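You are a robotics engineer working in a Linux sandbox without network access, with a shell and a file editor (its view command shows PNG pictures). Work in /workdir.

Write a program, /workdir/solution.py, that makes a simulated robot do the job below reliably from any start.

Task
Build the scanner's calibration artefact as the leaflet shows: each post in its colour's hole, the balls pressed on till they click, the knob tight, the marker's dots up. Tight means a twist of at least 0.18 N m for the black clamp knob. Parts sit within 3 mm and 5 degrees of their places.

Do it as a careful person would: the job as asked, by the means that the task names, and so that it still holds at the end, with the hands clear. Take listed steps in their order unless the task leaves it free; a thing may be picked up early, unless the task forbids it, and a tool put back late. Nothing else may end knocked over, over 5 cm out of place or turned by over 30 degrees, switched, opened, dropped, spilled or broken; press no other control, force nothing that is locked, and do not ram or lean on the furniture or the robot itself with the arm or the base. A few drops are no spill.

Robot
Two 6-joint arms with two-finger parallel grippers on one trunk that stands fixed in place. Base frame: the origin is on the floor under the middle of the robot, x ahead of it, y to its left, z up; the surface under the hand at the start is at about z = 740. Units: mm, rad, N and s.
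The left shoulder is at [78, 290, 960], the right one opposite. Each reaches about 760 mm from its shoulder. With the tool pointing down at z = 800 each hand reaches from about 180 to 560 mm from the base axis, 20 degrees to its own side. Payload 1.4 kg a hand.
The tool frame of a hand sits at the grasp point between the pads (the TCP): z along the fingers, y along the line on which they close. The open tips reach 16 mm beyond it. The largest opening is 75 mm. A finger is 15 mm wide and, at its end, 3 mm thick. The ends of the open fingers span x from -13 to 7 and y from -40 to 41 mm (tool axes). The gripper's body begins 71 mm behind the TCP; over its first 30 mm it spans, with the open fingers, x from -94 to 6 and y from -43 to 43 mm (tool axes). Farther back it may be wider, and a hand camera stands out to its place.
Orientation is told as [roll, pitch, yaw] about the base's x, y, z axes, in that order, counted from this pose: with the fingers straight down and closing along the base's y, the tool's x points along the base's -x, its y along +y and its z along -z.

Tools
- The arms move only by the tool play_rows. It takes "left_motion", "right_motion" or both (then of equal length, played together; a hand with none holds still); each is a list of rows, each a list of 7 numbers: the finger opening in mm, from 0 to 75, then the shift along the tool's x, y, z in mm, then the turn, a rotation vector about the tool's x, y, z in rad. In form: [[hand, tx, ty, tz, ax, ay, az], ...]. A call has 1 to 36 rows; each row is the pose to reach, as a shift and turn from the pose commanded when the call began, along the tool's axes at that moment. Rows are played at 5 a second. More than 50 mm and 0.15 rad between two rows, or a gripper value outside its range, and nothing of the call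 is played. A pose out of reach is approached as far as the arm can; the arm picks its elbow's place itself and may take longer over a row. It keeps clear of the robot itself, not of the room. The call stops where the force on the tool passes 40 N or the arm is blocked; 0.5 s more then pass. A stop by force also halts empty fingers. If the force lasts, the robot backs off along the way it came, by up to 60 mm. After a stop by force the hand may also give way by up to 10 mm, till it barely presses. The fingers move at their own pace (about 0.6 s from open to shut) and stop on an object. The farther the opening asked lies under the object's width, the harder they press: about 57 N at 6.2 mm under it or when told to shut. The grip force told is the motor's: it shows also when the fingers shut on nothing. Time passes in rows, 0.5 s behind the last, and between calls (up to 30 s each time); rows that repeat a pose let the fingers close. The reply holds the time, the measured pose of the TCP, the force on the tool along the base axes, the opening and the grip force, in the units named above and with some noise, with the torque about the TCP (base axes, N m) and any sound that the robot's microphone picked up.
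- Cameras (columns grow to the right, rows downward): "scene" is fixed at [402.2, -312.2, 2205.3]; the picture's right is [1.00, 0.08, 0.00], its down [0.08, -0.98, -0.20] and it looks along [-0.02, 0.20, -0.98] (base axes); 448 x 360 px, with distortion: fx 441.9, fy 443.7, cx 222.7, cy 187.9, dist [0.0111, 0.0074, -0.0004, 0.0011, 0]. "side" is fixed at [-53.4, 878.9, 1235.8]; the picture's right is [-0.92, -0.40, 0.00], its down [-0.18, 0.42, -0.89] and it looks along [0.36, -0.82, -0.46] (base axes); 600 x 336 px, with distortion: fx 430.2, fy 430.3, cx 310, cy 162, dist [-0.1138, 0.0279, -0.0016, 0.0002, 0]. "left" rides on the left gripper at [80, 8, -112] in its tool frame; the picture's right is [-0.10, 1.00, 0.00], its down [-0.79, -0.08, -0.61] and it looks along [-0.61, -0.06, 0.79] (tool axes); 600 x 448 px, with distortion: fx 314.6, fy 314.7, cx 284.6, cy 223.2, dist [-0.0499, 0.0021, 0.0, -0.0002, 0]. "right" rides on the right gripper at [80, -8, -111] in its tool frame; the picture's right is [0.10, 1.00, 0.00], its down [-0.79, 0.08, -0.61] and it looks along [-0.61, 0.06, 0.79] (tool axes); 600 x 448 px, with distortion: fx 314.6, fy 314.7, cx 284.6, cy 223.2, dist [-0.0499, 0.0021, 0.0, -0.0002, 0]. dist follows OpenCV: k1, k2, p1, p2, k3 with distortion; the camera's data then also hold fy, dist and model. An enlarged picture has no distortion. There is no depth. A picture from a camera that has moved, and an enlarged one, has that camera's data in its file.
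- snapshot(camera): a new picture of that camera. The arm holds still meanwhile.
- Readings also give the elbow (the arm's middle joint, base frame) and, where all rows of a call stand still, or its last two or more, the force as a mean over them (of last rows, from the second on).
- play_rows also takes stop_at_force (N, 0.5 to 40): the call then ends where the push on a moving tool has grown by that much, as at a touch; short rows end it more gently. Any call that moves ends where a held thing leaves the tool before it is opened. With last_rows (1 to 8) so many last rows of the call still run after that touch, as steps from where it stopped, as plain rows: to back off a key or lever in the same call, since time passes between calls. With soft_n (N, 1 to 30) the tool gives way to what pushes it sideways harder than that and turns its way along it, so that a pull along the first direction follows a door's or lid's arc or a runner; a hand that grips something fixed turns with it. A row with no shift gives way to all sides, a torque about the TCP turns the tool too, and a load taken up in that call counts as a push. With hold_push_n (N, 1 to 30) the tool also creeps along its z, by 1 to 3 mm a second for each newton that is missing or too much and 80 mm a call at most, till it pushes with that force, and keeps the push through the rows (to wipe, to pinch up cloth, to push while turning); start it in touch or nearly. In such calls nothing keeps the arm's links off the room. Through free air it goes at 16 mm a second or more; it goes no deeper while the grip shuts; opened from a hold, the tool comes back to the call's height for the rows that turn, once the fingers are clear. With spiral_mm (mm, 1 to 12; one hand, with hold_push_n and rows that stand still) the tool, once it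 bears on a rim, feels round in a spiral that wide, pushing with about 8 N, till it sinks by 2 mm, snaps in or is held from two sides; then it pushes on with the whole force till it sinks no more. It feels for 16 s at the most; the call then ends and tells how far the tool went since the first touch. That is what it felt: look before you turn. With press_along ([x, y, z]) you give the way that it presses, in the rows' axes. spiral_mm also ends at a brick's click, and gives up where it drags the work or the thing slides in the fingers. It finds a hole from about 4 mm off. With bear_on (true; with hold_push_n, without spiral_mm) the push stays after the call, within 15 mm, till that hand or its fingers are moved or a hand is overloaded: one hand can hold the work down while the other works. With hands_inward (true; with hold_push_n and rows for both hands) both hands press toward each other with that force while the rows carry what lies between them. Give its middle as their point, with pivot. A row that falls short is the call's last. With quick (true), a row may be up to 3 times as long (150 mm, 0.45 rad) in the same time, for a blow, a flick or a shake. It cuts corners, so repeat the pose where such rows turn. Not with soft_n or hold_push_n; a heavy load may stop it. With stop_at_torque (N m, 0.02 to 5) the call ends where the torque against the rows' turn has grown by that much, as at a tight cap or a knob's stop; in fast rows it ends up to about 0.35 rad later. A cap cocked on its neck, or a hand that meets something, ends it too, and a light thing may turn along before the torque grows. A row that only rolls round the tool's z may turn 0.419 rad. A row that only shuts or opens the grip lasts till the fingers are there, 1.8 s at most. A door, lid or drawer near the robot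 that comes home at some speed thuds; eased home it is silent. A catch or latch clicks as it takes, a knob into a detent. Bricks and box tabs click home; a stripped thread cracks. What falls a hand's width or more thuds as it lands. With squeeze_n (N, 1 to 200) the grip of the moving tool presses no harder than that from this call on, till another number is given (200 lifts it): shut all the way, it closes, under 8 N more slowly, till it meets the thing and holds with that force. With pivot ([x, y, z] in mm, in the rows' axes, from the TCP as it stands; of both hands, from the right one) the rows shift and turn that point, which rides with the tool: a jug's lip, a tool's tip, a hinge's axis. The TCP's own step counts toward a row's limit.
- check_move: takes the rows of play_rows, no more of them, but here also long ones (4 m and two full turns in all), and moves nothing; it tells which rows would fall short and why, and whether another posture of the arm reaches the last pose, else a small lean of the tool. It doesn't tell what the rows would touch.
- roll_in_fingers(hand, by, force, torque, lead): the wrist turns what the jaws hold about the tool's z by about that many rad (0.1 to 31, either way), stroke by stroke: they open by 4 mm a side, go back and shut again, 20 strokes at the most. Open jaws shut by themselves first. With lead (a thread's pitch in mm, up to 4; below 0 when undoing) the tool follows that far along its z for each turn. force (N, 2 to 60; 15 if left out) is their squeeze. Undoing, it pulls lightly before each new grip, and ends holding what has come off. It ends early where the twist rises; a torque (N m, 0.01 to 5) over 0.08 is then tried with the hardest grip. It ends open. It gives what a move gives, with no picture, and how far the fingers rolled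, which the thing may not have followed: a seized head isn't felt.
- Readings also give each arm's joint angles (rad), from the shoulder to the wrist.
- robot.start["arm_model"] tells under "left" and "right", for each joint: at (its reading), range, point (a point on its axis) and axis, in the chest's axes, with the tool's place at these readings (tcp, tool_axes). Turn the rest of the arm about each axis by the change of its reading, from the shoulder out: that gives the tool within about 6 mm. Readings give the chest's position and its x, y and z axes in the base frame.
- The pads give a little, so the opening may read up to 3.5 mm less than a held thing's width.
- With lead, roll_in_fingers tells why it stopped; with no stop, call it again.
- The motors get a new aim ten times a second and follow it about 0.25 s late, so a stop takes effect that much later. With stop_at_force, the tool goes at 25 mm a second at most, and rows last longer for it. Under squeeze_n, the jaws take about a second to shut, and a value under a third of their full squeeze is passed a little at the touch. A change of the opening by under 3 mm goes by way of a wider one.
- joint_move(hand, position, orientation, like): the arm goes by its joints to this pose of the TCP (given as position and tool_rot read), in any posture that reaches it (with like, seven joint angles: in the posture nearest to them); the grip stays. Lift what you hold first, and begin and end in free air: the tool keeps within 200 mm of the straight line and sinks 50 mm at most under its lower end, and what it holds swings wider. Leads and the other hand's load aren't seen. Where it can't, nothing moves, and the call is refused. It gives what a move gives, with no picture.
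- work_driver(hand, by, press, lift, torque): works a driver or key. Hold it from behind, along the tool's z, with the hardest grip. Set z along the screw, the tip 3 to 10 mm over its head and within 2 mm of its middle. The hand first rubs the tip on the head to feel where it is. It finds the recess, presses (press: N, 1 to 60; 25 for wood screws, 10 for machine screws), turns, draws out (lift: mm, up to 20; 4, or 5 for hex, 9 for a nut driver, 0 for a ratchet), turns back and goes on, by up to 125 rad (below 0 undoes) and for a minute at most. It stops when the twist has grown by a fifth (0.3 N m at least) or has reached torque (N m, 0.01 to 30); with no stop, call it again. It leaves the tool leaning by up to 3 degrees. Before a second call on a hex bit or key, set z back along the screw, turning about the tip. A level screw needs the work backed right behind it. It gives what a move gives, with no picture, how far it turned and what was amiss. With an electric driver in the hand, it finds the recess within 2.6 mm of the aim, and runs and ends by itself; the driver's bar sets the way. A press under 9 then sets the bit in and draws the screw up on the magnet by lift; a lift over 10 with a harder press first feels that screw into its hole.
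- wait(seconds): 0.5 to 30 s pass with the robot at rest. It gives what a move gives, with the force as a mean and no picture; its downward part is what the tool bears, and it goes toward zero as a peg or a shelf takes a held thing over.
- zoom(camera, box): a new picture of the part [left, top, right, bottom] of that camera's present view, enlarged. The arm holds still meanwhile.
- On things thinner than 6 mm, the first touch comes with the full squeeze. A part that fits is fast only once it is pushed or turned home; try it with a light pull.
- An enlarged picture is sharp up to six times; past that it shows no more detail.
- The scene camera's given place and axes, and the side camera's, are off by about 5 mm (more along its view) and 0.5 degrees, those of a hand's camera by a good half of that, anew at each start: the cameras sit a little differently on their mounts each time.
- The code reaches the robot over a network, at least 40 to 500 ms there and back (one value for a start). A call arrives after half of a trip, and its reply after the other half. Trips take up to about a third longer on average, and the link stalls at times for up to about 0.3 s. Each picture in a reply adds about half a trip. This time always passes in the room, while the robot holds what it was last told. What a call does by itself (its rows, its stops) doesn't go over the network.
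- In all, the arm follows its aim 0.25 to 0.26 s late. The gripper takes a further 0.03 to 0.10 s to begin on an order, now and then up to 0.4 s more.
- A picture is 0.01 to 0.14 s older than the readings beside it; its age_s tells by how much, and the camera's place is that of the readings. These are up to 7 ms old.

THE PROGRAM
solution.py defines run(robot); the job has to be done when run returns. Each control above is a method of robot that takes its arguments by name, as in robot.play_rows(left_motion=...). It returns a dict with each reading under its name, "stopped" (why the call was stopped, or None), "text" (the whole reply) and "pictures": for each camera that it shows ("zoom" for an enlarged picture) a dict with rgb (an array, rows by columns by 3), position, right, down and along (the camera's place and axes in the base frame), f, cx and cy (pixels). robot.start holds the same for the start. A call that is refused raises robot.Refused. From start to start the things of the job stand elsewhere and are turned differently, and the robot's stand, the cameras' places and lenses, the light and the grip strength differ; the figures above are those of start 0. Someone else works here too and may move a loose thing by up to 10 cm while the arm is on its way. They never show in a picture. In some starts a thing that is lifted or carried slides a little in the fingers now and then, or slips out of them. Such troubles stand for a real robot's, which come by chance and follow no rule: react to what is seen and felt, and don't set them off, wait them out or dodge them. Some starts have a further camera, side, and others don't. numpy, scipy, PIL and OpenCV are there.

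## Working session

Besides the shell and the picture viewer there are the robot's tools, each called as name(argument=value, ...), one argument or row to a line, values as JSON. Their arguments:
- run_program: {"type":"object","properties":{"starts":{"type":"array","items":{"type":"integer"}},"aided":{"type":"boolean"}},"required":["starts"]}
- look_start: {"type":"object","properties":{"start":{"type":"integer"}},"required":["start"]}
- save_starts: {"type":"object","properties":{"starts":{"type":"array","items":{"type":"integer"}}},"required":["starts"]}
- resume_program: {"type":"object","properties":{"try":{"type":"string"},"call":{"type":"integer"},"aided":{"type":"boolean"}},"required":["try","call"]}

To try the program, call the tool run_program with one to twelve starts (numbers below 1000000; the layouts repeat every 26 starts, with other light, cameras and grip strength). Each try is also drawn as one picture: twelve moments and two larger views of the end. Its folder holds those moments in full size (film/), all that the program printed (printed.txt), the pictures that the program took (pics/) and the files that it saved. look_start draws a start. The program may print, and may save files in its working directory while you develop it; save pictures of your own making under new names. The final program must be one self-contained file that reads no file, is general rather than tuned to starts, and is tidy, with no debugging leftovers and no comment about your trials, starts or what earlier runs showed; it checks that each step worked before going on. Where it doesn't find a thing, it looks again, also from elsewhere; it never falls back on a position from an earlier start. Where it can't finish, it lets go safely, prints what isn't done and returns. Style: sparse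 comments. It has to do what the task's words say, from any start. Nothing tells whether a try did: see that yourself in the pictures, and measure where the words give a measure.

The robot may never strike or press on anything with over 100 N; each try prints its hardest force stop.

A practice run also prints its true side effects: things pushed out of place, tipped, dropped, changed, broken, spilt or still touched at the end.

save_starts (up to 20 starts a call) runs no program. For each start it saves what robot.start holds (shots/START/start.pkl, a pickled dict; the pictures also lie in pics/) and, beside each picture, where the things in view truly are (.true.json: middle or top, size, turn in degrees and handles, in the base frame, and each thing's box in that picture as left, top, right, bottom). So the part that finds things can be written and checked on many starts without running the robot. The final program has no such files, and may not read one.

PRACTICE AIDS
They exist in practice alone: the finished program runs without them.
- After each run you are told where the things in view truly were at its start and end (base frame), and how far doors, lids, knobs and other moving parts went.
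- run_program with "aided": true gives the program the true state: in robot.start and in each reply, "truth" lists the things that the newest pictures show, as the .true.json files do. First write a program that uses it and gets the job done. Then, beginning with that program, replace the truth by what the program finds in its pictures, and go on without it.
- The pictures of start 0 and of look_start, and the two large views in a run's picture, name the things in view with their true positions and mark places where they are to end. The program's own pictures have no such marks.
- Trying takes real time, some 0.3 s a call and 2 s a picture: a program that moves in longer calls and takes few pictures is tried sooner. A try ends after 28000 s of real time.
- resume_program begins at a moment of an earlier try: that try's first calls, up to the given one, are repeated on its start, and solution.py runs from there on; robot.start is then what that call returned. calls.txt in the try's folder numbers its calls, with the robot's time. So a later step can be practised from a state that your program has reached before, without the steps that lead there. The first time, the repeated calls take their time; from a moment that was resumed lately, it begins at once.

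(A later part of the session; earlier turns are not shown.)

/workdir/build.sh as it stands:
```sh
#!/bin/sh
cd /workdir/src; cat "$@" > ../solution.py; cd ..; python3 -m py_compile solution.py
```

```bash
cd /workdir; cat src/i_find.py src/j_plan.py
```

```text
# Finding the kit in a picture from above.

def stitch(whole, tiles):
    """One large picture without distortion, from a camera's picture and its enlargements."""
    f = float(np.median([tile.f[0] for tile in tiles]))
    corners = np.vstack([tile.ray([[0, 0], tile.size - 1])[:, :2] * f for tile in tiles])
    low, high = corners.min(0).round(), corners.max(0).round()
    uv = np.dstack(np.meshgrid(np.arange(low[0], high[0]), np.arange(low[1], high[1])))
    rays = np.dstack([uv / f, np.ones(uv.shape[:2])])
    coarse = sample(whole.rgb, whole.pixel(rays)).astype(np.float32)
    total, weights = 1e-3 * coarse, np.full(uv.shape[:2], 1e-3)
    for tile in tiles:
        at = tile.pixel(rays)
        weight = np.clip(np.minimum(at, tile.size - 1 - at).min(-1), 0, 8)
        part = cv2.remap(tile.rgb, *np.float32(at).transpose(2, 0, 1), cv2.INTER_CUBIC, borderMode=cv2.BORDER_REPLICATE)
        plain = (weight > 0) & (part.max(-1) < 245) & (coarse.max(-1) < 245)
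        gain = np.median(coarse[plain].mean(-1) / (part[plain].mean(-1) + 1e-3)) if plain.any() else 1.0
        total, weights = total + part * (gain * weight)[..., None], weights + weight
    rgb = np.float32(total / weights[..., None])
    return dict(rgb=rgb, gain=160 / np.median(rgb[weights > 1]), f=f, cx=-low[0], cy=-low[1],
                position=whole.T[:3, 3], right=whole.T[:3, 0], down=whole.T[:3, 1], along=whole.T[:3, 2])


class Chart:
    """A picture redrawn as a map of the plane at height z; columns are x, rows are y."""

    def __init__(self, picture, z, step):
        self.z, self.step = z, step
        self.xy = np.dstack(np.meshgrid(np.arange(120, 800, step), np.arange(-720, 720, step)))
        P = apply(inv(picture.T), np.dstack([self.xy, np.full(self.xy.shape[:2], z)]))
        uv = picture.pixel(P)
        self.seen = np.float32(picture.inside(uv) & (P[..., 2] > 0))
        rgb = sample(cv2.GaussianBlur(picture.smooth, (0, 0), 0.3 * step), uv)
        self.flat = Picture(dict(rgb=rgb, gain=picture.gain, f=1, cx=0, cy=0, position=UP,
                                 right=(1, 0, 0), down=(0, 1, 0), along=UP), picture.cast)
        self.grain = cv2.GaussianBlur(self.flat.grain() * self.seen[..., None], (0, 0), 0.7)

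    def match(self, shape, T):
        """How well the shape, posed as T above the origin, fits at each point of the map."""
        n = int(np.abs(apply(T, shape.skin)[:, :2]).max() / self.step) + 4
        eye = apply(inv(T), [0, 0, 1e4])
        P, _, across, _ = shape.edges(eye, self.step)
        P, across = apply(T, P), unit((across @ T[:3, :3].T)[:, :2])
        low = P[:, 2] < self.z + 25
        kernel = np.zeros((2 * n + 1, 2 * n + 1, 2), np.float32)
        double = np.c_[across[:, 0] ** 2 - across[:, 1] ** 2, 2 * across[:, 0] * across[:, 1]]
        np.add.at(kernel, tuple((P[low, 1::-1] / self.step + n).round().astype(int).T), double[low] / low.sum())
        heat = sum(cv2.filter2D(self.grain[..., k], -1, kernel[..., k]) for k in (0, 1))
        cells = np.dstack([*np.meshgrid(*[np.arange(-n, n + 1) * self.step] * 2), np.full(kernel.shape[:2], self.z)])
        names = shape.colours(eye, apply(inv(T), cells.reshape(-1, 3)))[1]
        colours = set(names) - {""}
        for name in colours:
            mask = np.float32(names == name).reshape(kernel.shape[:2])
            rim = cv2.dilate(mask, np.ones((7, 7))) - cv2.dilate(mask, np.ones((3, 3)))
            kernel = mask / mask.sum() - 0.5 * rim / max(rim.sum(), 1)
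            heat += cv2.filter2D(self.flat.colour(name) * self.seen, -1, kernel) / len(colours)
        return heat


def likeness(picture, shape, T, others=()):
    """How well the picture shows the shape's colours at pose T (camera axes), where no other thing explains them."""
    uv = picture.pixel(apply(T, shape.skin))
    uv = np.dstack(np.meshgrid(*np.linspace(uv.min(0), uv.max(0), 40).T)).reshape(-1, 2)
    uv = uv[picture.inside(uv)]
    if not len(uv):
        return 0.0
    rays, back = picture.ray(uv), inv(T)
    t, names = shape.colours(back[:3, 3], apply(back, rays))
    news = np.ones(len(uv))
    for other, S in others:
        depth, behind = other.colours(inv(S)[:3, 3], apply(inv(S), rays))
        news[behind == names] = 0.3
        names[depth < t] = ""
    shares = [(sample(picture.colour(name), uv[None])[0] * news)[names == name].mean()
              for name in set(names) - {""} if (names == name).sum() > 12]
    return float(np.mean(shares)) if shares else 0.0


def ground(things, P, solids=None):
    """Height of whatever lies under the points; solids=1 leaves out what stands up from a plate."""
    z = np.full(len(P), TABLE_Z)
    for thing in things:
        back = inv(thing.T)
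        eye = apply(back, [*P[:, :2].mean(0), 1e5])
        for solid in thing.shape.solids[:solids]:
            enter, leave = solid.cut(eye, apply(back, P * [1, 1, 0]) - eye)
            z = np.where(enter < leave, np.maximum(z, 1e5 * (1 - enter)), z)
    return z


def resting(kind, R, xy, supports):
    """The pose of a part, turned by R, with its middle over xy and lying on the supports."""
    shape = SHAPES[kind]
    P = (shape.skin - shape.middle) @ R.T
    foot = np.array([*xy, 0.0])
    if is_round(kind):
        z = ground(supports, foot + circle(ORIGIN, UP, 5, 5, 8)[0], 1)
        foot[2] = np.median(z)
    else:
        sole = P[P[:, 2] < P[:, 2].min() + 1]
        sole = np.vstack([sole * k for k in (1, 0.85, 0.7, 0.5, 0.3)])
        A = np.c_[sole[:, :2], np.ones(len(sole))]
        a, b, foot[2] = optimize.linprog([0, 0, 1], -A, -ground(supports, sole + foot), bounds=(None, None)).x
        R = swing(UP, [-a, -b, 1]) @ R
    return pose(foot - P[:, 2].min() * UP - R @ shape.middle, R)


def doubt(T, shift, lift, tilt, spin):
    """Covariance of a pose that is sure to these amounts along and about the room's axes."""
    R = np.kron(np.eye(2), T[:3, :3])
    return R.T @ np.diag(np.square([shift, shift, lift, tilt, tilt, spin])) @ R


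def peaks(heat, count, apart):
    heat, found = heat.copy(), []
    for _ in range(count):
        row, column = np.unravel_index(heat.argmax(), heat.shape)
        found.append((row, column))
        cv2.circle(heat, (int(column), int(row)), int(apart), -9.0, -1)
    return found


def find(picture, kind, count, known, rests=None):
    """The likeliest things of a kind in a picture, with their scores; known things hide or carry them."""
    shape, camera = SHAPES[kind], inv(picture.T)
    loose = family(kind) in RESTS
    step, pitch = (1.5, 10) if loose else (3.0, 2)
    others = [(t.shape, camera @ t.T) for t in known]
    supports = [t for t in known if family(t.kind) in ("tray", "base")]
    found = []
    for R in rests or [np.eye(3)]:
        if loose:
            T = resting(kind, R, (0, 0), [])
            z = 4 + (apply(T, shape.middle)[2] if is_round(kind) else apply(T, shape.skin)[:, 2].max())
        else:
            T = pose([0, 0, TABLE_Z + PLATE * (kind == "base")])
            z = apply(T, shape.middle)[2]
        span = {"base": (0, 360), "tray": (-30, 30), "leaflet": (-30, 30)}.get(family(kind), (0, 180))
        yaws = np.radians(np.arange(*span, pitch + (kind == "base")))
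        if is_round(kind) and abs(R[2, 2]) > 0.99:
            yaws = yaws[:1]
        chart = Chart(picture, z, step)
        heat, best = np.full(chart.seen.shape, -9.0, np.float32), np.zeros(chart.seen.shape)
        for yaw in yaws:
            here = chart.match(shape, pose(R=rz(yaw)) @ T)
            best[here > heat], heat = yaw, np.maximum(heat, here)
        if loose:
            P = np.dstack([chart.xy, np.full(heat.shape, z)]).reshape(-1, 3)
            for t in known:
                if t.kind == "leaflet":
                    back = inv(t.T)
                    heat[np.isfinite(t.shape.first_hit(apply(back, picture.T[:3, 3]), apply(back, P))[0]).reshape(heat.shape)] = -9
        for cell in peaks(heat, count + (6 if loose else 1), 20 / step):
            flips = (0, np.pi) if loose and len(yaws) > 1 and abs(R[2, 2]) < 0.99 else (0,)
            tall = family(kind) == "post" and len(yaws) == 1
            slant = (picture.T[:2, 3] - chart.xy[cell]) / (picture.T[2, 3] - z)
            for flip, rise in itertools.product(flips, (-20, 0, 20) if tall else (0,)):
                turned, xy = rz(best[cell] + flip) @ R, chart.xy[cell] + rise * slant
                S = resting(kind, turned, xy, supports) if loose else pose([*xy, T[2, 3]], turned)
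                for search in (8 if tall else 4, 0):
                    fit = Fit([picture], shape, camera @ S, doubt(S, 8, 0.5, 0.01, 0.15), others, search)
                    S = picture.T @ fit.T
                    if loose:
                        S = resting(kind, rz(turn_of(S[:3, :3] @ turned.T)[2]) @ turned, apply(S, shape.middle)[:2], supports)
                odds = 1.0 if R[2, 2] > 0.99 or family(kind) == "post" else 0.75
                found.append((odds * fit.support * likeness(picture, shape, fit.T, others), Thing(kind, S)))
    kept = []
    for score, thing in sorted(found, key=lambda f: -f[0]):
        if all(norm(thing.middle - t.middle) > 16 for _, t in kept):
            kept.append((score, thing))
    return kept


# Room for the hands, and the choice of grips.

CELL, CORNER = 2.0, np.array([-300.0, -1000.0])
SWELL = (3, 6, 12, 24)
BESIDE, SHELF = 360.0, np.array([165.0, 428.0, 859.0])
LEANS = {"ball": 0.42, "knob": 0.0}
SIGHT_LINE = np.linspace([75, 0, -103], [25, 0, -28], 8)


class Relief:
    """The heights of everything in the room, as maps swollen sideways by several margins."""

    def __init__(self, things):
        xy = CORNER + CELL * np.dstack(np.meshgrid(np.arange(650), np.arange(1000), indexing="ij"))
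        x, y = xy[..., 0], np.abs(xy[..., 1])
        z = np.select([np.hypot(x - 60, y - 300) < 50, (x < 150) & (y < 415)], [1000, 845], TABLE_Z).astype(np.float32)
        for thing in things:
            P = apply(thing.T, thing.shape.skin)
            (a, b), (c, d) = self.cell(P.min(0) - 4), self.cell(P.max(0) + 4)
            part = xy[a:c, b:d].reshape(-1, 2)
            if len(part):
                z[a:c, b:d] = np.maximum(z[a:c, b:d], ground([thing], np.c_[part, part[:, 0]]).reshape(c - a, d - b))
        self.maps = np.dstack([cv2.dilate(z, cv2.getStructuringElement(cv2.MORPH_ELLIPSE, (r + 1 - r % 2,) * 2)) for r in SWELL])
        # The table ends a little way beside the trays, and a wall may stand there.
        trays = [0] + [t.middle[1] for t in things if family(t.kind) == "tray"]
        self.right, self.left = min(trays) - BESIDE, max(trays) + BESIDE

    @staticmethod
    def cell(P):
        return np.clip((P[..., :2] - CORNER) / CELL + 0.5, 0, [649, 999]).astype(int)

    def clearances(self, P):
        """How far points lie above whatever is near them, for each margin."""
        return P[..., 2:] - self.maps.reshape(-1, len(SWELL)).take(self.cell(P) @ [1000, 1], 0)

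    def clearance(self, P, level):
        return self.clearances(P)[..., level]


@functools.lru_cache(None)
def hand_points(width, shut=None):
    """Points on the fingers, also as shut, the body, the camera and the wrist, and the room that each needs below it."""
    tips = hand_shape(shut or width).skin
    palm = [(x, y, -66) for x in np.linspace(-94, 6, 7) for y in np.linspace(-45, 45, 7)]
    stalk = [(x, y, -110) for x in (15, 30, 45, 60) for y in (-10, 10)]
    lumps = [Globe(r, at).skin() for r, at in ((23, (84, 0, -118)), (48, WRIST_IN_TOOL), (50, (-44, 0, -240)))]
    P = np.unique(np.vstack([hand_shape(width).skin, tips[tips[:, 2] > 0], palm, stalk, *lumps]).round(1), axis=0)
    return P, 1.2 + 0.045 * (16 - P[:, 2])


def body_room(hand, q, width):
    """For a stack of readings: how far the hand stays from where the robot keeps clear of its shelf and its arm."""
    joints, _, T = arm_frames(hand, q)
    points = hand_points(width)[0]
    P = apply(T, points[points[:, 2] > -142])
    x, y, z = P[..., 0], np.abs(P[..., 1]), P[..., 2]
    shelf = np.maximum(np.maximum(x - SHELF[0], y - SHELF[1]), z - SHELF[2])
    column = np.maximum(np.hypot(x - 60, y - 300) - 68, z - 950)
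    P, along = P - joints[1][:, None], unit(joints[2] - joints[1])[:, None]
    upper = np.linalg.norm(P - (P * along).sum(-1, keepdims=True).clip(0, UPPER) * along, axis=-1) - 54
    return np.minimum(np.minimum(shelf, column), upper).min(1)


def part_width(kind):
    return float(np.ptp(SHAPES[kind].skin[:, 1]))


def opening(kind, care=1.0):
    return min(75, round(part_width(kind) + 10 + 8 * max(care, 0)))


def symmetries(kind):
    n = 24 if is_round(kind) else 4 if kind == "marker" else 2
    return pose(R=rz(2 * np.pi * np.arange(n) / n))


@functools.lru_cache(None)
def grips(kind):
    """Tool poses in the part's axes, closing along its y unless it is a ball, and how poor a hold each one gives."""
    top = SHAPES[kind].skin[:, 2].max()
    points = {"block": [(x, z, 11, abs(x) / 15 + (z - 6) / 4) for x in (-14, 0, 14) for z in (6, 7.5, 9, 10.5)],
              "marker": [(x, z, d, abs(x) / 10 + abs(z - 11) / 8 + d / 10) for x in (-6, 0, 6) for z in (11, 14, 17) for d in (7, 11)],
              "knob": [(0, 18, d, d / 10) for d in (7, 11)],
              "ball": [(0, BALL_Z, d, d / 6) for d in (4, 8)],
              "post": [(0, z, d, d / 6 + abs(z - 0.62 * top) / 40) for z in np.arange(top - 16, 27, -7) for d in (4, 10, 12)]}
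    hand = hand_points(opening(kind))[0]
    poses, costs = [], []
    for x, z, depth, cost in points[family(kind)]:
        leans = np.radians(np.arange(-48, 61, 6) if family(kind) == "block" else np.arange(-180, 180, 6))
        for lean, skew in itertools.product(leans, (0, -0.25, 0.25, -0.5, 0.5) if kind == "ball" else (0,)):
            G = pose([x, 0, z], rx(skew) @ tool_axes(0, lean)) @ pose([2, 0, -depth])
            if SHAPES[kind].distance(apply(G, hand)).min() > 4:
                poses.append(G)
                costs.append(cost + 8 * abs(skew))
    return np.array(poses), np.array(costs)


def lean_of(T):
    return np.arctan2(-T[..., 2, 0], -T[..., 2, 2])


def stance_cost(arm, relief, T, width, lean=0.25, care=1.0, shut=None):
    """How poor each of a stack of tool poses is: little reach or room to spare, no view, or leaning otherwise than by lean.

    care scales what must be left to spare.
    """
    shape, T = T.shape[:-2], T.reshape(-1, 4, 4)
    cost, (points, room) = np.full(len(T), np.inf), hand_points(width, shut)
    down = np.flatnonzero((T[:, 2, 2] < -0.4 - 0.1 * care) & (np.abs(T[:, 2, 1]) < 0.45))
    (q, margin), (raised, spare) = arm.reach(T[down]), arm.reach(shifted(T[down], 35 * UP))
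    margin = np.minimum(margin, spare + 0.03)
    able = np.flatnonzero(margin > 0.05 * care)
    for i in np.array_split(able, 1 + len(able) // 200):
        P = apply(T[down[i]], points)
        free = (relief.clearances(P)[..., :3] > min(care, 1) * room[:, None]).all(1)
        fits = free[:, 0] & ((relief.right < P[..., 1]) & (P[..., 1] < relief.left)).all(1)
        i, free = i[fits], free[fits]
        S, body = T[down[i]], np.full(len(i), 99.0)
        close = S[:, 0, 3] < 380
        if close.any():
            body[close] = np.minimum(body_room(arm.hand, q[i[close]], width), body_room(arm.hand, raised[i[close]], width) + 2)
        blind = (relief.clearance(apply(S, SIGHT_LINE), 0) < 0).any(1)
        barred = sum((np.linalg.norm(S[:, :3, 3] - B[:3, 3], axis=1) < 45) & ((S[:, :3, :3] * B[:3, :3]).sum((1, 2)) > 2.93)
                     for B in arm.barred)
        crowded = np.where(body > np.interp(care, (-0.6, 0, 1), (-4, -1, 7)), 4 * ramp(body, 20, 0) ** 2, np.inf)
        strained = 4 * ramp(margin[i], 0.2, 0.05) ** 2 + 0.3 * np.abs(q[i, 5]) + np.abs(q[i, 4] - np.pi / 2)
        cost[down[i]] = (np.select(free.T[:0:-1], [0, 0.7], 3) + crowded + strained +
                         4 * (lean_of(S) - lean) ** 2 + 20 * S[:, 2, 1] ** 2 + 3 * blind + 4 * barred)
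    return cost.reshape(shape)


class Rest:
    """A part's pose, with the cost of holding it there for each arm and grip, at the best of its equivalent poses.

    With tips, the fingers may also meet the part's sides aslant; shutting sets it straight. A seat asks more of a stance.
    """

    def __init__(self, arms, relief, kind, T, care, tips=(0,), seat=False):
        self.T, self.grips = T, grips(kind)[0]
        self.turns, tips = np.tile(symmetries(kind), (len(tips), 1, 1)), np.repeat(tips, len(symmetries(kind)))
        self.slants = pose(11 * UP, rx(tips)) @ pose(-11 * UP)
        tools = (T @ self.turns) @ self.grips[:, None]
        tools, lean = tools @ self.slants if tips.any() else tools, LEANS.get(kind, 0.25) if seat else 0.25
        cost = np.array([stance_cost(arm, relief, tools, opening(kind, care), lean, care, part_width(kind)) for arm in arms])
        cost = 1.5 * cost + 8 * ramp(np.abs(lean_of(tools)), 0.6, 1.0) if seat else cost + 20 * np.abs(tips)
        self.cost, self.choice = cost.min(-1), cost.argmin(-1)

    def best(self, a, g):
        """The tool's pose, and how it then holds the part."""
        hold = self.turns[self.choice[a, g]] @ self.grips[g]
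        return self.T @ hold @ self.slants[self.choice[a, g]], hold


def free_spots(kind, things, relief):
    """Level places among the kit where a part could rest, the handiest first."""
    corners = np.vstack([apply(t.T, t.shape.skin) for t in things if family(t.kind) in ("tray", "base")])
    sides, ring = ConvexHull(corners[:, :2]).equations, circle(ORIGIN, UP, 16, 6)[0]
    found, spots = [], []
    for x, y in itertools.product(range(230, 620, 15), range(-540, 541, 15)):
        z = -relief.clearance(np.vstack([ring, 0.5 * ring]) + [x, y, 0], 0)
        if np.ptp(z) < 0.5 and z[0] < TABLE_Z + 3 + (TRAY if is_round(kind) else PLATE) and (sides @ [x, y, 1]).max() < 10:
            found.append((abs(np.hypot(x - 60, abs(y) - 300) - 370) + 0.15 * abs(y), np.array([x, y, z[0]])))
    for _, spot in sorted(found, key=lambda f: f[0]):
        if all(norm(spot - other) > 40 for other in spots):
            spots.append(spot)
    return spots


def rest_poses(kind, R, spots, relief):
    """Poses in which a part, turned by R, stands on one of the spots and clear of other things."""
    upright = abs(R[2, 2]) > 0.99
    yaws = [0] if upright and is_round(kind) else np.arange(0, 180, 30) if upright else np.arange(0, 360, 45)
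    turned = [resting(kind, rz(np.radians(yaw)) @ R, (0, 0), []) for yaw in yaws]
    poses = []
    for spot, T in itertools.product(spots, turned):
        T = shifted(T, spot - TABLE_Z * UP)
        P = apply(T, SHAPES[kind].skin) * [1, 1, 0] + spot[2] * UP
        if relief.clearance(P, 2).min() > -0.5 and relief.clearance(P, 0).max() < 0.5:
            poses.append(T)
    return poses[:120]


Move = collections.namedtuple("Move", "cost part arm grip width target", defaults=[None] * 5)


def plan(arms, relief, part, goal, spots, enough, care, direct=True, later=None):
    """The first move of the cheapest way to the goal; a move with a target only rests the part there.

    Rests on the spots are tried till a way costs little enough; later is the relief once the part rests.
    """
    kind, holds, later = part.kind, grips(part.kind)[1], later or relief
    here = Rest(arms, relief, kind, part.T, care, tips=(0,) if is_round(kind) else (0, -0.06, 0.06, -0.12, 0.12))
    if not np.isfinite(here.cost).any():
        return Move(np.inf)
    rests = [Rest(arms, relief, kind, goal, care, seat=True)]
    for R in [None] + RESTS[family(kind)][:2] * bool(spots):
        if R is not None:
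            rests += [Rest(arms, later, kind, T, care) for T in rest_poses(kind, R, spots, later)]
        best = np.array([rest.cost for rest in rests])
        left = np.r_[0, np.full(len(rests) - 1, np.inf)]
        for _ in range(3):
            left[1:] = (best[1:] + (best + left[:, None, None]).min(0) + holds).min((1, 2)) + 4
        left[0] = 10 * (kind == "ball" and part.T[2, 2] < 0.9) if direct else np.inf
        total = best + left[:, None, None] + here.cost + holds
        if total.min() < enough * (1 if R is None else 2.5):
            break
    n, a, g = np.unravel_index(total.argmin(), total.shape)
    if not np.isfinite(total[n, a, g]):
        return Move(np.inf)
    tool, hold = here.best(a, g)
    target = rests[n].best(a, g)[0] @ inv(hold) if n else None
    widths = range(opening(kind, care), min(76, opening(kind) + 14), 3)
    costs = np.array([stance_cost(arms[a], relief, tool[None], width, care=care)[0] for width in widths])
    width = widths[np.cumprod(costs <= costs[0] + 0.5).sum() - 1]
    return Move(total[n, a, g], part, arms[a], inv(part.T) @ tool, width, target)
```

```bash
cd /workdir; sed -n 272,437p src/k_job.py; cat src/z_run.py
```

```text
    def check_hold(self):
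        if self.held and abs(self.holder.width - part_width(self.held.kind)) > 5:
            kind, self.held = self.held.kind, None
            raise Lost(f"the {kind} has slipped out")

    def sight_held(self, slack, picture=None, seated=False, spin=0.0):
        """Measure the held part's pose in the fingers; slack is how far it may have slid, spin how far turned."""
        self.check_hold()
        arm, part, eye = self.holder, self.held, self.eyes[self.holder]
        picture = picture or eye.picture(apply(arm.T @ self.H, part.shape.middle), 2 * part.shape.reach + 30)
        R, others = np.kron(np.eye(2), self.H[:3, :3]), eye.hiding([self.assembly()] * seated)
        # The fit misjudges the part's distance by depth.
        error = -self.depth * unit(apply(self.H, part.shape.middle) - arm.mount[:3, 3])

        def attempt(H, slack):
            sigma = np.r_[slack, 0.5, slack, np.maximum([slack / 200, slack / 40, slack / 200], spin)]
            return Fit([picture], part.shape, inv(arm.mount) @ H, R.T @ np.diag(sigma ** 2) @ R, others, slack)

        fit, needed = attempt(shifted(self.H, error), slack), ENOUGH[family(part.kind)]
        if not seated and fit.support < max(0.8 * self.plain, needed):
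            starts = [pose(-slid * arm.T[2, :3] * [1, 0, 1], ry(a)) @ self.H for a in np.radians(np.arange(-30, 31, 10)) for slid in (0, 13)]
            wide = max((attempt(arm.mount @ attempt(H, 10).T, 3) for H in starts), key=lambda f: f.weight)
            fit = wide if wide.weight > 1.17 * fit.weight and wide.support > 0.9 * needed else fit
        H = shifted(arm.mount @ fit.T, -error)
        note("held", fit.support, gap(self.H, H) * [1, 1, 1, 57, 57, 57])  # dev
        self.H, part.T = H, arm.T @ H
        self.plain = self.plain if seated else fit.support

    def sight_base(self, arm, at, others, pictures=()):
        """The base's pose as this hand sees it, measured around a point of it. The arm's calibration may change."""
        eye, base = self.eyes[arm], self.assembly()
        pictures, others = [eye.picture(), *pictures], eye.hiding(others)
        base.shape.middle = at
        fit = Fit(pictures, base.shape, inv(eye.T) @ base.T, [3] * 3 + [0.012] * 3, others, 8)
        if fit.support < 0.45:
            wide = wide_fit(pictures[0], base.shape, inv(eye.T) @ base.T, others, 45, np.radians([-8, -4, 0, 4, 8]), [1])
            wide = Fit(pictures, base.shape, wide.T, [3] * 3 + [0.012] * 3, others)
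            fit = wide if wide.support > fit.support + 0.03 else fit
        B = eye.T @ fit.T
        note("base", fit.support, gap(base.T, B) * [1, 1, 1, 57, 57, 57])  # dev
        if fit.support < 0.32:
            raise Lost("the base is not where it was")
        if norm(apply(B, at) - apply(base.T, at)) > 12 or abs(wrap(heading(B) - heading(base.T))) > 0.06:
            self.base.T = pose([*B[:2, 3], base.T[2, 3]], rz(heading(B)))
        else:
            eye.learn(fit.T, base.T, [1.0] * 3 + [0.004] * 3)
        return eye.T @ fit.T

    def sight_placed(self, arm, step, part, tilt):
        """A part that stands free at its place: whether it is seen, its pose, and its goal."""
        fit = self.sight(arm, part, 5, tilt)
        B = self.sight_base(arm, step.mate, [part])
        T = self.eyes[arm].T @ fit.T
        note("PLACED", fit.support, gap(step.goal(B, T), T) * [1, 1, 1, 57, 57, 57])  # dev
        return fit.support > 0.7 * ENOUGH[family(part.kind)], T, step.goal(B, T)

    # Choosing

    def plan(self, step, parts, enough, **options):
        """The cheapest first move for any of these parts, with less to spare only where nothing else goes."""
        for care, rests in itertools.product((1.0, 0.5, 0.0, -0.6), (False, True)):
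            moves = []
            for part in parts:
                relief = Relief(self.things(part))
                spots = free_spots(part.kind, self.things(), relief) if rests else []
                moves.append(plan(self.arms, relief, part, self.base.T @ step.T, spots, enough, care, **options))
            move = min(moves, key=lambda m: m.cost)
            if move.cost < (np.inf if rests else enough):
                break
        note("plan", step.kind, care, move.cost, move.arm and move.arm.hand, move.target is None, move.arm and (move.part.middle.round(), round(57 * lean_of(move.part.T @ move.grip))))  # dev
        return move if move.arm else None

    def make_way(self, step):
        """A move that takes a later part out from where this step's part would shut it in, if there is one."""
        for part in self.loose:
            last = max((s for s in STEPS if s.kind == part.kind), key=STEPS.index)
            if last is not step and not part.set_aside and norm(part.middle - self.base.T[:3, 3]) < 300:
                now, then = (Rest(self.arms, Relief(self.things(part, steps)), part.kind, part.T, 1.0).cost.min()
                             for steps in (self.built, self.built + [step]))
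                if then > now + 5:
                    later = Relief(self.things(part, STEPS[:STEPS.index(last)]))
                    move = self.plan(last, [part], 10, direct=False, later=later)
                    if move:
                        return move
        return None

    def choose(self, step, enough):
        """The next move; where there is none, the parts get a closer look, and a lying ball is just carried clear."""
        if not any(part.kind == step.kind for part in self.loose):
            self.search(step.kind)
        parts = [part for part in self.loose if part.kind == step.kind]
        move = self.make_way(step) or self.plan(step, parts, enough)
        for part in parts:
            if not move and not part.inspected:
                arm = self.arms[int(part.middle[1] < 0)]
                self.spot(arm, part, tool_axes(outward(arm, part.middle), 0.3))
                move = self.plan(step, [part], enough)
            if not move and part.kind == "ball":
                part.T = pointed(part.T, -UP)
                move = self.plan(step, [part], enough, direct=False)
        if not move:
            raise Lost(f"no grip takes the {step.kind} to its place")
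        return move

    def stance(self, poses, lean=0.25, care=0.3):
        """The best of these poses for the part as it is held, or None."""
        kind = self.held.kind
        poses = (np.reshape(poses, (-1, 1, 4, 4)) @ symmetries(kind)).reshape(-1, 4, 4)
        cost = stance_cost(self.holder, Relief(self.things()), poses @ inv(self.H), opening(kind, care), lean, care, part_width(kind))
        return poses[cost.argmin()] if np.isfinite(cost).any() else None

    # Handling

    def fetch(self, step, enough):
        """Shut a hand on the part that is to move next."""
        for _ in range(6):
            move = self.choose(step, enough)
            move.arm.grip = move.width
            if self.spot(move.arm, move.part, (move.part.T @ move.grip)[:3, :3]):
                break
        arm, part, T = move.arm, move.part, move.part.T @ move.grip
        part.inspected, part.set_aside = False, move.target is not None
        tips, heights = apply(T, hand_shape(move.width).skin)[:, 2].min(), apply(part.T, part.shape.skin)[:, 2]
        hover, rise = shifted(T, (heights.max() - tips + 20) * UP), np.clip(8 + heights.min() - tips, 0, 7)
        self.travel(arm, hover)
        arm.settle(hover)
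        arm.glide(shifted(T, rise * UP))
        fit = self.sight(arm, part, 6)
        if fit.support > 0.8 * ENOUGH[family(part.kind)] and fit.count > 25:
            part.T = self.eyes[arm].T @ fit.T
        T = part.T @ move.grip
        note("around", gap(shifted(T, rise * UP), arm.T) * [1, 1, 1, 57, 57, 57], fit.count)  # dev
        if norm((T - arm.T)[:2, 3]) > 10:
            arm.glide(shifted(arm.T, 15 * UP))
            arm.glide(shifted(T, 15 * UP))
        if arm.close_in(T, not is_round(part.kind)) < 8:
            arm.squeeze(0.0)
        note("shut", arm.width, gap(T, arm.T) * [1, 1, 1, 57, 57, 57])  # dev
        if abs(arm.width - part_width(part.kind)) > 4.5:
            arm.barred.append(T)
            raise Trouble(f"the fingers missed the {part.kind}")
        self.held, self.holder, self.source = part, arm, part.T
        self.plain, self.depth = 0.0, DEPTH.get(family(part.kind), 0.0)
        self.H = squared(part.kind, inv(arm.T) @ part.T)
        return move

    def lift(self):
        lying = self.held.kind == "ball" and self.held.T[2, 2] < 0.9
        self.holder.glide(shifted(self.holder.T, 35 * UP))
        self.sight_held(3, spin=0.1 * lying)

    def let_go(self, arm, kind):
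        arm.relax()
        arm.squeeze(opening(kind, 0.6))
        self.held = None
        arm.glide(shifted(arm.T, 45 * UP))

    def rest_for(self, target):
        """Where to rest the held part: at target or nearly, else anywhere free, else where it came from."""
        part, choices = self.held, []
        if target is not None:
            middle, closing = pose(apply(target, part.shape.middle)), (target @ inv(self.H))[:3, 1]
            choices = [[middle @ pose(R=rz(yaw) @ turn(tilt * closing)) @ inv(middle) @ target for yaw in yaws for tilt in tilts]
                       for yaws, tilts in (([0], [0]), ([-0.25, -0.12, 0.12, 0.25], [0]), ([-0.12, 0, 0.12], [-0.06, 0.06]))]
        relief = Relief(self.things())


def run(robot):
    robot = Counted(robot)  # dev
    job = Job(robot)
    try:
        job.prepare()
        save(job, "cal")  # dev
        for step in STEPS:
            if not dev_step(job, step): continue  # dev
            job.finish(step)
    except job.faults as error:
        print("Stopped:", error)
    except Cap:  # dev
        return print("CAPPED after", len(job.built))  # dev
    finally:  # dev
        dump()  # dev
    job.close()
    left = [step.kind for step in STEPS if step not in job.built]
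    print("Not done: " + ", ".join(left) if left else "The artefact is built.")
```

```bash
cd /workdir; ./build.sh $(cat lib.txt) z_run.py; cat L.py; cat t44.py; cat src/x_dev.py; (time python3 mock.py 0 400) 2>&1 | tail -12
```

```text
for _f in('src/a_geom.py','src/c_cam.py','src/d_shape.py','src/e_kit.py','src/f_fit.py','src/g_arm.py','src/h_world.py','src/i_find.py','src/j_plan.py','src/k_job.py','dv.py'): exec(compile(open('/workdir/'+_f).read(),_f,'exec'))
exec(open('L.py').read())
import time
NAMES = {'artefact base': 'base', 'long post': 'blue post', 'medium post': 'yellow post', 'short post': 'red post', 'large step block': 'grey block',
         'medium step block': 'orange block', 'small step block': 'green block', 'dot marker block': 'marker', 'reference ball': 'ball', 'black clamp knob': 'knob'}
class R: start=pickle.load(open('shots/0/start.pkl','rb'))
def layout(n,rng):
    F=found(n); job=Job.__new__(Job); job.fixed,job.base,job.loose,job.built,job.held=F[:3],F[3],F[4:],[],None
    tr=json.load(open(f'shots/{n}/pics/000_scene.true.json'))['things']
    for t in tr:
        if t['name']=='reference ball' and t['tilt']>30:
            b=min([p for p in job.loose if p.kind=='ball'],key=lambda p:norm(p.middle-t['centre'])); a=rng.uniform(0,6.28); k=np.radians(t['tilt'])
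            b.T=pointed(shifted(b.T,(t['centre'][2]+1.5-b.middle[2])*UP),rz(a)@[np.sin(k),0,-np.cos(k)])
    job.arms=[Arm(R,h) for h in HANDS]
    for a in job.arms:
        a.offset=rng.normal(0,1,6)*[.008,.008,.008,.055,.02,.045]; q=ik(a.hand,pose([380,170*SIDE[a.hand],800],DOWN))[0]
        a.shift=fk(a.hand,q)[:3,3]-fk(a.hand,q+a.offset)[:3,3]+rng.normal(0,1,3)*[7,5,1]
    return job
def dry(n,seed):
    rng=np.random.default_rng(seed*100+n); job=layout(n,rng); out=[]; t0=time.time()
    for step in STEPS:
        s=''
        for k in range(3):
            m=job.make_way(step)
            if not m: break
            s+=f"[{m.part.kind} {m.arm.hand[0]}{m.cost:.0f}/{np.degrees(lean_of(m.part.T@m.grip)):.0f}]"; m.part.T=m.target; m.part.set_aside=True
        for k in range(5):
            m=job.plan(step,[p for p in job.loose if p.kind==step.kind],10+5*k)
            if not m: s+='FAIL'; m=None; break
            S=m.part.T@m.grip; s+=f"{m.arm.hand[0]}{m.cost:.0f}/{np.degrees(lean_of(S)):.0f}"+(f"w{m.width}" if m.width!=opening(step.kind) else '')
            if m.target is None: break
            s+=f"~{np.degrees(lean_of(m.target@m.grip)):.0f}{'u' if m.target[2,2]>.9 else 'L'}>"; m.part.T=m.target
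        part=m.part if m else [p for p in job.loose if p.kind==step.kind][0]
        if not m or k or m.cost>9 or 'w' in s or '[' in s: out.append(f"{len(job.built)}:{step.kind[:3]} {s}")
        job.loose.remove(part); job.built.append(step)
    print(n,f'{time.time()-t0:.0f}s',' '.join(out),flush=True)
if __name__=='__main__':
    for n in [int(a) for a in sys.argv[2:]] or SV: dry(n,int(sys.argv[1]))

import pickle, time, sys, traceback
np.set_printoptions(precision=2, suppress=True, linewidth=220)
LOG = []
DEV = {}
def note(*a):
    r = DEV.get('robot')
    print(f"[{r.n if r else 0}]", *[f"{v:.2f}" if isinstance(v, float) else v for v in a], file=DEV.setdefault('out', None) or DEV.__setitem__('out', open('notes.txt', 'w')) or DEV['out'], flush=True)
def keep(tag, **k):
    LOG.append(dict(tag=tag, **k))
class Pk(pickle.Pickler):
    def persistent_id(self, o):
        if isinstance(o, Counted): return ('robot', 0)
        if isinstance(o, tuple) and o and o[0] is Trouble: return ('faults', 0)
        if isinstance(o, type) and globals().get(o.__name__) is o: return ('class', o.__name__)
        if isinstance(o, Step): return ('step', STEPS.index(o))
        if isinstance(o, Shape):
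            for k, s in SHAPES.items():
                if s is o: return ('shape', k)
class Up(pickle.Unpickler):
    def persistent_load(self, p):
        return {'faults': lambda k: (Trouble, getattr(DEV.get('robot'), 'Refused', Trouble), ValueError, IndexError), 'robot': lambda k: DEV.get('robot'), 'class': lambda k: globals()[k], 'shape': lambda k: SHAPES[k], 'step': lambda k: STEPS[k]}[p[0]](p[1])
def dump():
    pickle.dump(LOG, open('log.pkl', 'wb'))
def save(job, name, **more):
    job.more = more; job.call = DEV['robot'].n
    with open(name + '.pkl', 'wb') as f: Pk(f).dump(job)
    note('SAVED', name)
def load_job(f):
    job = Up(open('/workdir/runs/' + f + '.pkl', 'rb')).load()
    if 'robot' in DEV: DEV['robot'].n = job.call
    for arm, eye in job.eyes.items():
        if not hasattr(eye, 'told'):
            st = pickle.load(open('/workdir/shots/%s/start.pkl' % f.split('/')[0].split('start')[1], 'rb'))
            eye.told = inv(eye.lens.T) @ read_pose(st, arm.hand)
    return job
def extra(r):
    return ' | '.join(l for l in r['text'].split('\n') if not l.startswith(('stops so far', 'left_', 'right_', 'chest', 'time_s', 'left joints', 'right joints')))
CAP = dict(calls=1500, minutes=48, step=260)
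class Cap(Exception): pass
class StepCap(Exception): pass
FAILED = []
def dev_step(job, step):
    import traceback
    r, i = DEV['robot'], STEPS.index(step)
    if step in job.built or (i < 4 and any(k < i for k in FAILED)) or (i >= 10 and i - 5 in FAILED): return False
    r.budget, n0 = r.n + CAP['step'] + 100 * (i == 3), r.n
    note('STEP', i, step.kind, round((time.time() - r.t0) / 60, 1), 'min')
    try:
        job.finish(step)
        save(job, f'done{i}')
        print(i, end=f':{r.n - n0} ')
    except Cap: raise
    except Exception as e:
        FAILED.append(i)
        note('FAILED', i, repr(e))
        print(f'{i}:FAILED({type(e).__name__})', end=' ')
        if not isinstance(e, (Trouble, StepCap)):
            note(traceback.format_exc()); print(traceback.format_exc()[-400:])
        r.budget, job.placed = r.n + 90, None
        try: job.close()
        except Cap: raise
        except Exception as e: note('close failed', repr(e)); job.held = None
    r.budget = 1e9
    return False
class Counted:
    def __init__(self, robot):
        self.t0 = time.time(); self.budget = 1e9; self._r = robot; self.n = 0; self.start = robot.start; self.Refused = robot.Refused; DEV['robot'] = self; self.truth = robot.start.get('truth')
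    def __getattr__(self, k):
        f = getattr(self._r, k)
        def g(**kw):
            if self.n >= CAP['calls'] or time.time() - self.t0 > 60 * CAP['minutes']: raise Cap()
            if self.n >= self.budget:
                self.budget = self.n + 90
                raise StepCap()
            self.n += 1
            r = f(**kw)
            if k in ('play_rows', 'joint_move'):
                for h in HANDS:
                    if h + '_motion' in kw or kw.get('hand') == h:
                        d = np.delete(r[h + '_joint angles'], 2) - joints_at(h, read_pose(r, h), np.delete(r[h + '_joint angles'], 2))
                        keep('q', call=self.n, hand=h, q=np.array(r[h + '_joint angles']), force=r[h + '_force'], width=r[h + '_grip_width'], t=r['time_s'], d=d, torque=r[h + '_torque'], rows=kw.get(h + '_motion', [])[-1:])
                        if np.abs(d).max() > 0.02: note('QDIFF', np.degrees(d))
            if r.get('truth'): self.truth = r['truth']
            for p in r.get('pictures', {}).values(): p['call'] = self.n
            if k not in ('snapshot', 'zoom', 'check_move') and extra(r).strip(): note('   reply', k, extra(r)[:260])
            return r
        return g
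_pi = Picture.__init__
def _pinit(self, data, cast):
    _pi(self, data, cast); self.call = data.get('call')
Picture.__init__ = _pinit
_fi = Fit.__init__
def _finit(self, pictures, shape, guess, sigma, others=(), search=0.0):
    _fi(self, pictures, shape, guess, sigma, others, search)
    if getattr(pictures[0], 'call', None):
        name = lambda s: next((k for k, v in SHAPES.items() if v is s), None) or ('hand' if len(s.solids) == 7 else 'asm')
        keep(sys._getframe(1).f_code.co_name, calls=[p.call for p in pictures], cast=pictures[0].cast, kind=name(shape), n=len(shape.solids), guess=guess, sigma=sigma, X=self.T,
             support=self.support, others=[(name(s), T, len(s.solids), float(s.skin[:, 1][s.skin[:, 2] > 10].max() * 2 - 4.4) if name(s) == 'hand' else 0) for s, T in others], cam=pictures[0].T, middle=shape.middle)
Fit.__init__ = _finit
NAMES = {'artefact base': 'base', 'long post': 'blue post', 'medium post': 'yellow post', 'short post': 'red post', 'large step block': 'grey block',
         'medium step block': 'orange block', 'small step block': 'green block', 'dot marker block': 'marker', 'reference ball': 'ball', 'black clamp knob': 'knob'}
def tru(name):
    t = [(x['centre'], x.get('yaw'), x.get('tilt')) for x in DEV['robot'].truth or [] if NAMES.get(x['name']) == name]
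    return t
def dev_rel(job, step, goal, what):
    arm = job.holder; T = arm.T @ job.H; m = SHAPES[step.kind].middle
    keep('rel', what=what, step=STEPS.index(step), call=DEV['robot'].n, T=T, goal=goal, cam=job.eyes[arm].T, tool=arm.T, truth=tru(step.kind), base=tru('base'), depth=job.depth, hand=arm.hand)
0:54 1:48 2:33 3:99 4:31 5:34 6:32 7:34 CAPPED after 8
400 calls 677.6 s 47 cpu

real	0m47.459s
user	0m45.607s
sys	0m1.558s
```

```bash
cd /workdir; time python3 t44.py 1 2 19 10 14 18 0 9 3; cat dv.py
```

```text
2 40s 0:gre l3/17w75 1:ora l11/-2~0u>l1/18w74 2:gre l2/18w64 3:kno l3/18w56 4:mar r4/30w74 5:red l1/18w46 6:red l2/18w46 7:yel l1/12w46 8:yel l1/12w46 9:blu l1/18w46 10:bal r1/18w62 11:bal r1/18w62 12:bal r1/30w62 13:bal r1/24w62 14:bal r10/42w56~-24u>r1/18w62
19 64s 0:gre l2/10w75 2:gre r5/30w64 3:kno l2/12w56 4:mar r8/17w74~18u>l3/24w74 5:red r1/18w46 7:yel l1/18w46 8:yel l6/12w46~12u>r2/30w46 9:blu l1/30w46 10:bal r1/24w62 11:bal l2/36w62 12:bal r1/24w62 13:bal r1/30w62 14:bal r3/36w62
10 54s 0:gre l13/-10w75~-12u>r1/6w75 1:ora l5/30w74 2:gre r2/18w64 3:kno l4/30w56 4:mar r3/20w74 5:red r1/12w46 7:yel l1/18w46 8:yel l1/18w46 9:blu l1/12w46 10:bal r1/18w62 11:bal r1/18w62 12:bal r1/12w62 13:bal r6/42w62 14:bal r15/-6~-30L>r9/48w62~-18u>r1/18w62
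14 57s 0:gre l7/-0w75~6u>r2/18w75 1:ora r3/18w74 2:gre r3/18w64 3:kno l9/42w56 4:mar r3/-0w74 5:red l9/48w46 6:red l19/-0w46~-0L>r12/-30w46~60u>r1/18 7:yel l3/36w46 8:yel l1/12w46 9:blu l2/30w46 10:bal r1/24w62 11:bal r1/18w62 12:bal [ball r15/36]r1/30 13:bal r1/24w62 14:bal r6/36w62
18 43s 1:ora l7/15w74~24u>l1/6w74 2:gre r2/6w64 3:kno l2/6w56 4:mar r3/1w74 5:red l1/18w46 6:red l22/12w46~12L>r15/-36w46~54u>r1/12w46 7:yel l1/12w46 8:yel l1/12w46 9:blu l1/12w46 10:bal r1/18w62 11:bal l1/18w62 12:bal r1/30w62 13:bal r1/24w62
0 30s 0:gre l6/-6w75 1:ora r7/-6w74 2:gre r2/18w64 3:kno r3/-6w56 4:mar r3/-0w74 5:red l1/12w46 6:red r1/12w40 7:yel l1/12w46 8:yel l1/12w46 9:blu l1/12w46 10:bal r1/18w62 11:bal r1/18w62 12:bal l1/24w56 13:bal r2/24w62 14:bal l5/-6w62
9 45s 0:gre r19/47w75 1:ora l25/6w74~6u>r20/48w74 2:gre r23/48w64 3:kno l5/36w56 4:mar r4/30w74 5:red l1/18w46 6:red l1/12w46 7:yel l2/30w46 8:yel l1/12w46 9:blu l2/30w46 10:bal l1/30w62 11:bal l2/30w62 12:bal r7/18w62~18u>l2/36w62 13:bal r9/48w62 14:bal r10/-19w62~48u>l2/36w62
3 51s 0:gre l3/19w75 1:ora r6/-12w74 2:gre r1/6w64 3:kno l3/24w56 4:mar r5/-6w74 5:red l1/18w46 6:red l2/-6w46 7:yel l1/18w46 8:yel l1/12w46 9:blu l1/12w46 10:bal r1/18w62 11:bal l1/24w62 12:bal r1/18w62 13:bal r1/18w62 14:bal r15/-9w62~35L>r14/-30w62
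import json,glob,pickle,sys,os
from PIL import Image
def load(f):
    d=json.load(open(f[:-4]+'.json')); d['rgb']=np.array(Image.open(f).convert('RGB')); return View(d)
def show(im,out='v/a.png',s=1):
    if s!=1: im=cv2.resize(im,None,fx=s,fy=s,interpolation=cv2.INTER_CUBIC)
    Image.fromarray(im).save(out)
def tile(ims,cols,out='v/a.png',s=1):
    h=max(i.shape[0] for i in ims);w=max(i.shape[1] for i in ims)
    W=np.zeros((h*((len(ims)+cols-1)//cols),w*min(cols,len(ims)),3),np.uint8)
    for j,i in enumerate(ims): W[(j//cols)*h:(j//cols)*h+i.shape[0],(j%cols)*w:(j%cols)*w+i.shape[1]]=i if i.ndim==3 else i[...,None]
    show(W,out,s)
np.set_printoptions(precision=2,suppress=True,linewidth=200)
def pic(f,cast=None):
    d=json.load(open(f[:-4]+'.json')); d['rgb']=np.array(Image.open(f).convert('RGB'))
    return Picture(d,colour_cast(d['rgb']) if cast is None else cast)
def draw(p,items,s=2,crop=None):
    im=cv2.resize(p.rgb,None,fx=s,fy=s,interpolation=cv2.INTER_CUBIC); allp=[]
    for shape,T,others,col in items:
        t=Trace(p,shape,T,others); allp.append(t.uv)
        for u in t.uv: cv2.circle(im,tuple(np.round(((u+.5)*s-.5)*16).astype(int)),14,col,-1,cv2.LINE_AA,4)
    if crop:
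        c=np.vstack(allp).mean(0)*s; x,y=np.clip(c-crop/2,0,np.maximum(np.array(im.shape[1::-1])-crop,0)).astype(int); im=im[y:y+crop,x:x+crop]
    return im
def rpy(T): return np.degrees(Rotation.from_matrix(T[:3,:3]).as_euler('xyz'))
from scipy.spatial import cKDTree
def refine(make,par,data,sigma,rounds=3,loose=2.0):
    """data: list of [picture,T,others,guess]; refines the shape parameters in par (dict)."""
    names=list(par)
    for it in range(rounds):
        sh=make(**par); shk=[make(**{**par,k:par[k]+0.01}) for k in names]
        A=np.eye(len(names))/loose**2;b=np.zeros(len(names));sup=[]
        for d in data:
            p,T,oth=d[:3]
            f=Fit([p],sh,T if len(d)<4 else d[3],sigma,oth,search=0 if len(d)<4 else 4); d[1]=f.T; sup.append(f.support)
            t=Trace(p,sh,f.T,oth)
            if len(t.P)<10: continue
            off,st=t.peaks(max(3,1.5*t.scale)); w=st*np.exp(-.5*(off/max(1.5,0.8*t.scale))**2); i=w.argmax(1); e=np.arange(len(i)); r=off[e,i]; w=w[e,i]**2
            Jp=np.array([((p.pixel(apply(f.moved(x),t.P))-t.uv)*t.normal).sum(1)/x.sum() for x in np.diag([.01]*3+[1e-4]*3)]).T
            Js=[]
            for s in shk:
                k=Trace(p,s,f.T,oth); dist,j=cKDTree(k.P).query(t.P); Js.append(np.where(dist<0.05,((k.uv[j]-t.uv)*t.normal).sum(1)/0.01,0))
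            J=np.c_[np.array(Js).T,Jp]; Hh=J.T@(J*w[:,None]); g=J.T@(w*r); n=len(names); Hh[n:,n:]+=f.prior
            if len(d)>3: g[n:]-=f.prior@gap(f.guess@f.middle,f.T@f.middle)
            K=Hh[:n,n:]@np.linalg.inv(Hh[n:,n:]); A+=Hh[:n,:n]-K@Hh[n:,:n]; b+=g[:n]-K@g[n:]
        dx=np.linalg.solve(A,b); par={k:float(par[k]+x) for k,x in zip(names,dx)}
        print(round(np.mean(sup),3),{k:round(v,2) for k,v in par.items()})
    print('sd',np.sqrt(np.diag(np.linalg.inv(A))))
    return par
COL=[(220,0,0),(0,140,0),(0,0,255),(200,120,0),(160,0,160),(0,160,160),(90,90,90)]
def plot(series,w=420,h=260,title='',dots=True):
    im=np.full((h,w,3),255,np.uint8); S=[np.c_[np.arange(len(s)),s] if np.ndim(s)==1 else np.asarray(s) for s in series]
    a=np.vstack(S); lo,hi=a.min(0),a.max(0); hi=np.maximum(hi,lo+1e-6)
    f=lambda p:np.c_[40+(p[:,0]-lo[0])/(hi[0]-lo[0])*(w-50),h-20-(p[:,1]-lo[1])/(hi[1]-lo[1])*(h-40)].round().astype(np.int32)
    for y in np.linspace(lo[1],hi[1],5):
        v=f(np.array([[lo[0],y]]))[0,1]; cv2.line(im,(40,v),(w,v),(220,220,220)); cv2.putText(im,'%.3g'%y,(0,v+4),0,.35,(0,0,0))
    for x in np.linspace(lo[0],hi[0],5):
        u=f(np.array([[x,lo[1]]]))[0,0]; cv2.line(im,(u,20),(u,h-20),(220,220,220)); cv2.putText(im,'%.3g'%x,(u-14,h-5),0,.35,(0,0,0))
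    for s,c in zip(S,COL*5):
        P=f(s); cv2.polylines(im,[P],False,c,1,cv2.LINE_AA)
        if dots:
            for p in P: cv2.circle(im,tuple(p),1,c,-1)
    cv2.putText(im,title,(45,13),0,.45,(0,0,0)); return im
def lp(l):
    return Picture(l['pic'],l['pic']['cast'])
def logs(run,*tags): return [l for l in pickle.load(open(f'runs/{run}/log.pkl','rb')) if not tags or l['tag'] in tags]
def hid(l): return [(hand_shape(round(l['width'])),inv(l['mount']))]
def sv(n):
    d=pickle.load(open(f'sv/{n}.pkl','rb')); p=Picture(d,d['cast']); p.truth=d['truth']; return p
SV=[0,1,2,3,4,5,7,8,9,10,12,13,14,15,18,19]
def u8(a): return np.clip(a,0,255).astype(np.uint8)
def ortho(v,x0,x1,y0,y1,z,s=1):
    ys,xs=np.mgrid[x1:x0:-1/s,y1:y0:-1/s]; P=np.dstack([ys,xs,np.full(xs.shape,z)]); uv=v.pixel(apply(inv(v.T),P))
    return u8(sample(v.rgb,uv)*v.inside(uv)[...,None])
def overlay(p,things,s=1):
    im=u8(cv2.resize(p.rgb,None,fx=s,fy=s,interpolation=cv2.INTER_CUBIC))
    for t in things:
        tr=Trace(p,t.shape,inv(p.T)@t.T,(),2.5)
        for u in tr.uv: cv2.circle(im,tuple(np.round(((u+.5)*s-.5)*16).astype(int)),8,(255,0,255),-1,cv2.LINE_AA,4)
    return im
def found(n): return [Thing(k,T) for k,T in pickle.load(open(f'sv/found{n}.pkl','rb'))]
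def fpic(run,l,i=0):
    p=pic(picfile(run,l['calls'][i]),l['cast']); p.T=l['cam']; return p
@functools.lru_cache(None)
def picmap(run):
    calls=[int(x.split()[0]) for x in open(f'runs/{run}/calls.txt') if x.split()[-1] in('snapshot','zoom')]
    fs=sorted([f for f in glob.glob(f'runs/{run}/pics/*.png') if '/000_' not in f],key=lambda f:int(f.split('/')[-1].split('_')[0]))
    return dict(zip(calls[::-1],fs[::-1]))
def picfile(run,call): return picmap(run)[call]
def fshape(name,n,w=0):
    if name=='hand': return hand_shape(round(w))
    if name!='asm': return SHAPES[name]
    S=list(SHAPES['base'].solids)
    for st in DEVSTEPS:
        if len(S)>=n: break
        S+=[s.moved(st.T[:3,3]) for s in SHAPES[st.kind].solids]
    return Shape(S)
def fothers(l): return [(fshape(k,n,w),T) for k,T,n,w in l['others']]
def fshow(run,l,i=0,s=1,X=None):
    p=fpic(run,l,i); im=draw(p,[(fshape(l['kind'],l['n']),l['X'] if X is None else X,fothers(l),(255,0,255))],s); cv2.putText(im,f"{l['calls'][i]} {l['support']:.2f}",(4,18),0,.6,(255,0,0),2); return im
DEVSTEPS=STEPS
LG=functools.lru_cache(None)(logs)
def fits(run,call,kind=None): return [l for l in LG(run) if l.get('calls',[0])[0]==call and (kind is None or l['kind']==kind)]
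def vshow(items,cols=4,s=0.62):
    """items: (run,call[,index or None])"""
    ims=[]
    for run,call,*k in items:
        run=run if '_' in run else '024_start'+run; F=fits(run,call); k=k[0] if k else 'best'
        if F and k is not None: ims.append(fshow(run,max(F,key=lambda l:l['support']) if k=='best' else F[k]))
        else:
            im=load(picfile(run,call)).rgb.copy(); cv2.putText(im,str(call),(4,18),0,.6,(255,0,0),2); ims.append(im)
    tile([u8(255*(i/255.)**0.7) for i in ims],cols,s=s)
def job_of(f):
    g=globals()
    if 'Up' not in g:
        src=open('/workdir/src/x_dev.py').read(); exec(src[:src.index('_pi = ')],g)
    return load_job(f)
note=lambda *a:None
real	6m25.352s
user	6m16.289s
sys	0m6.411s
```

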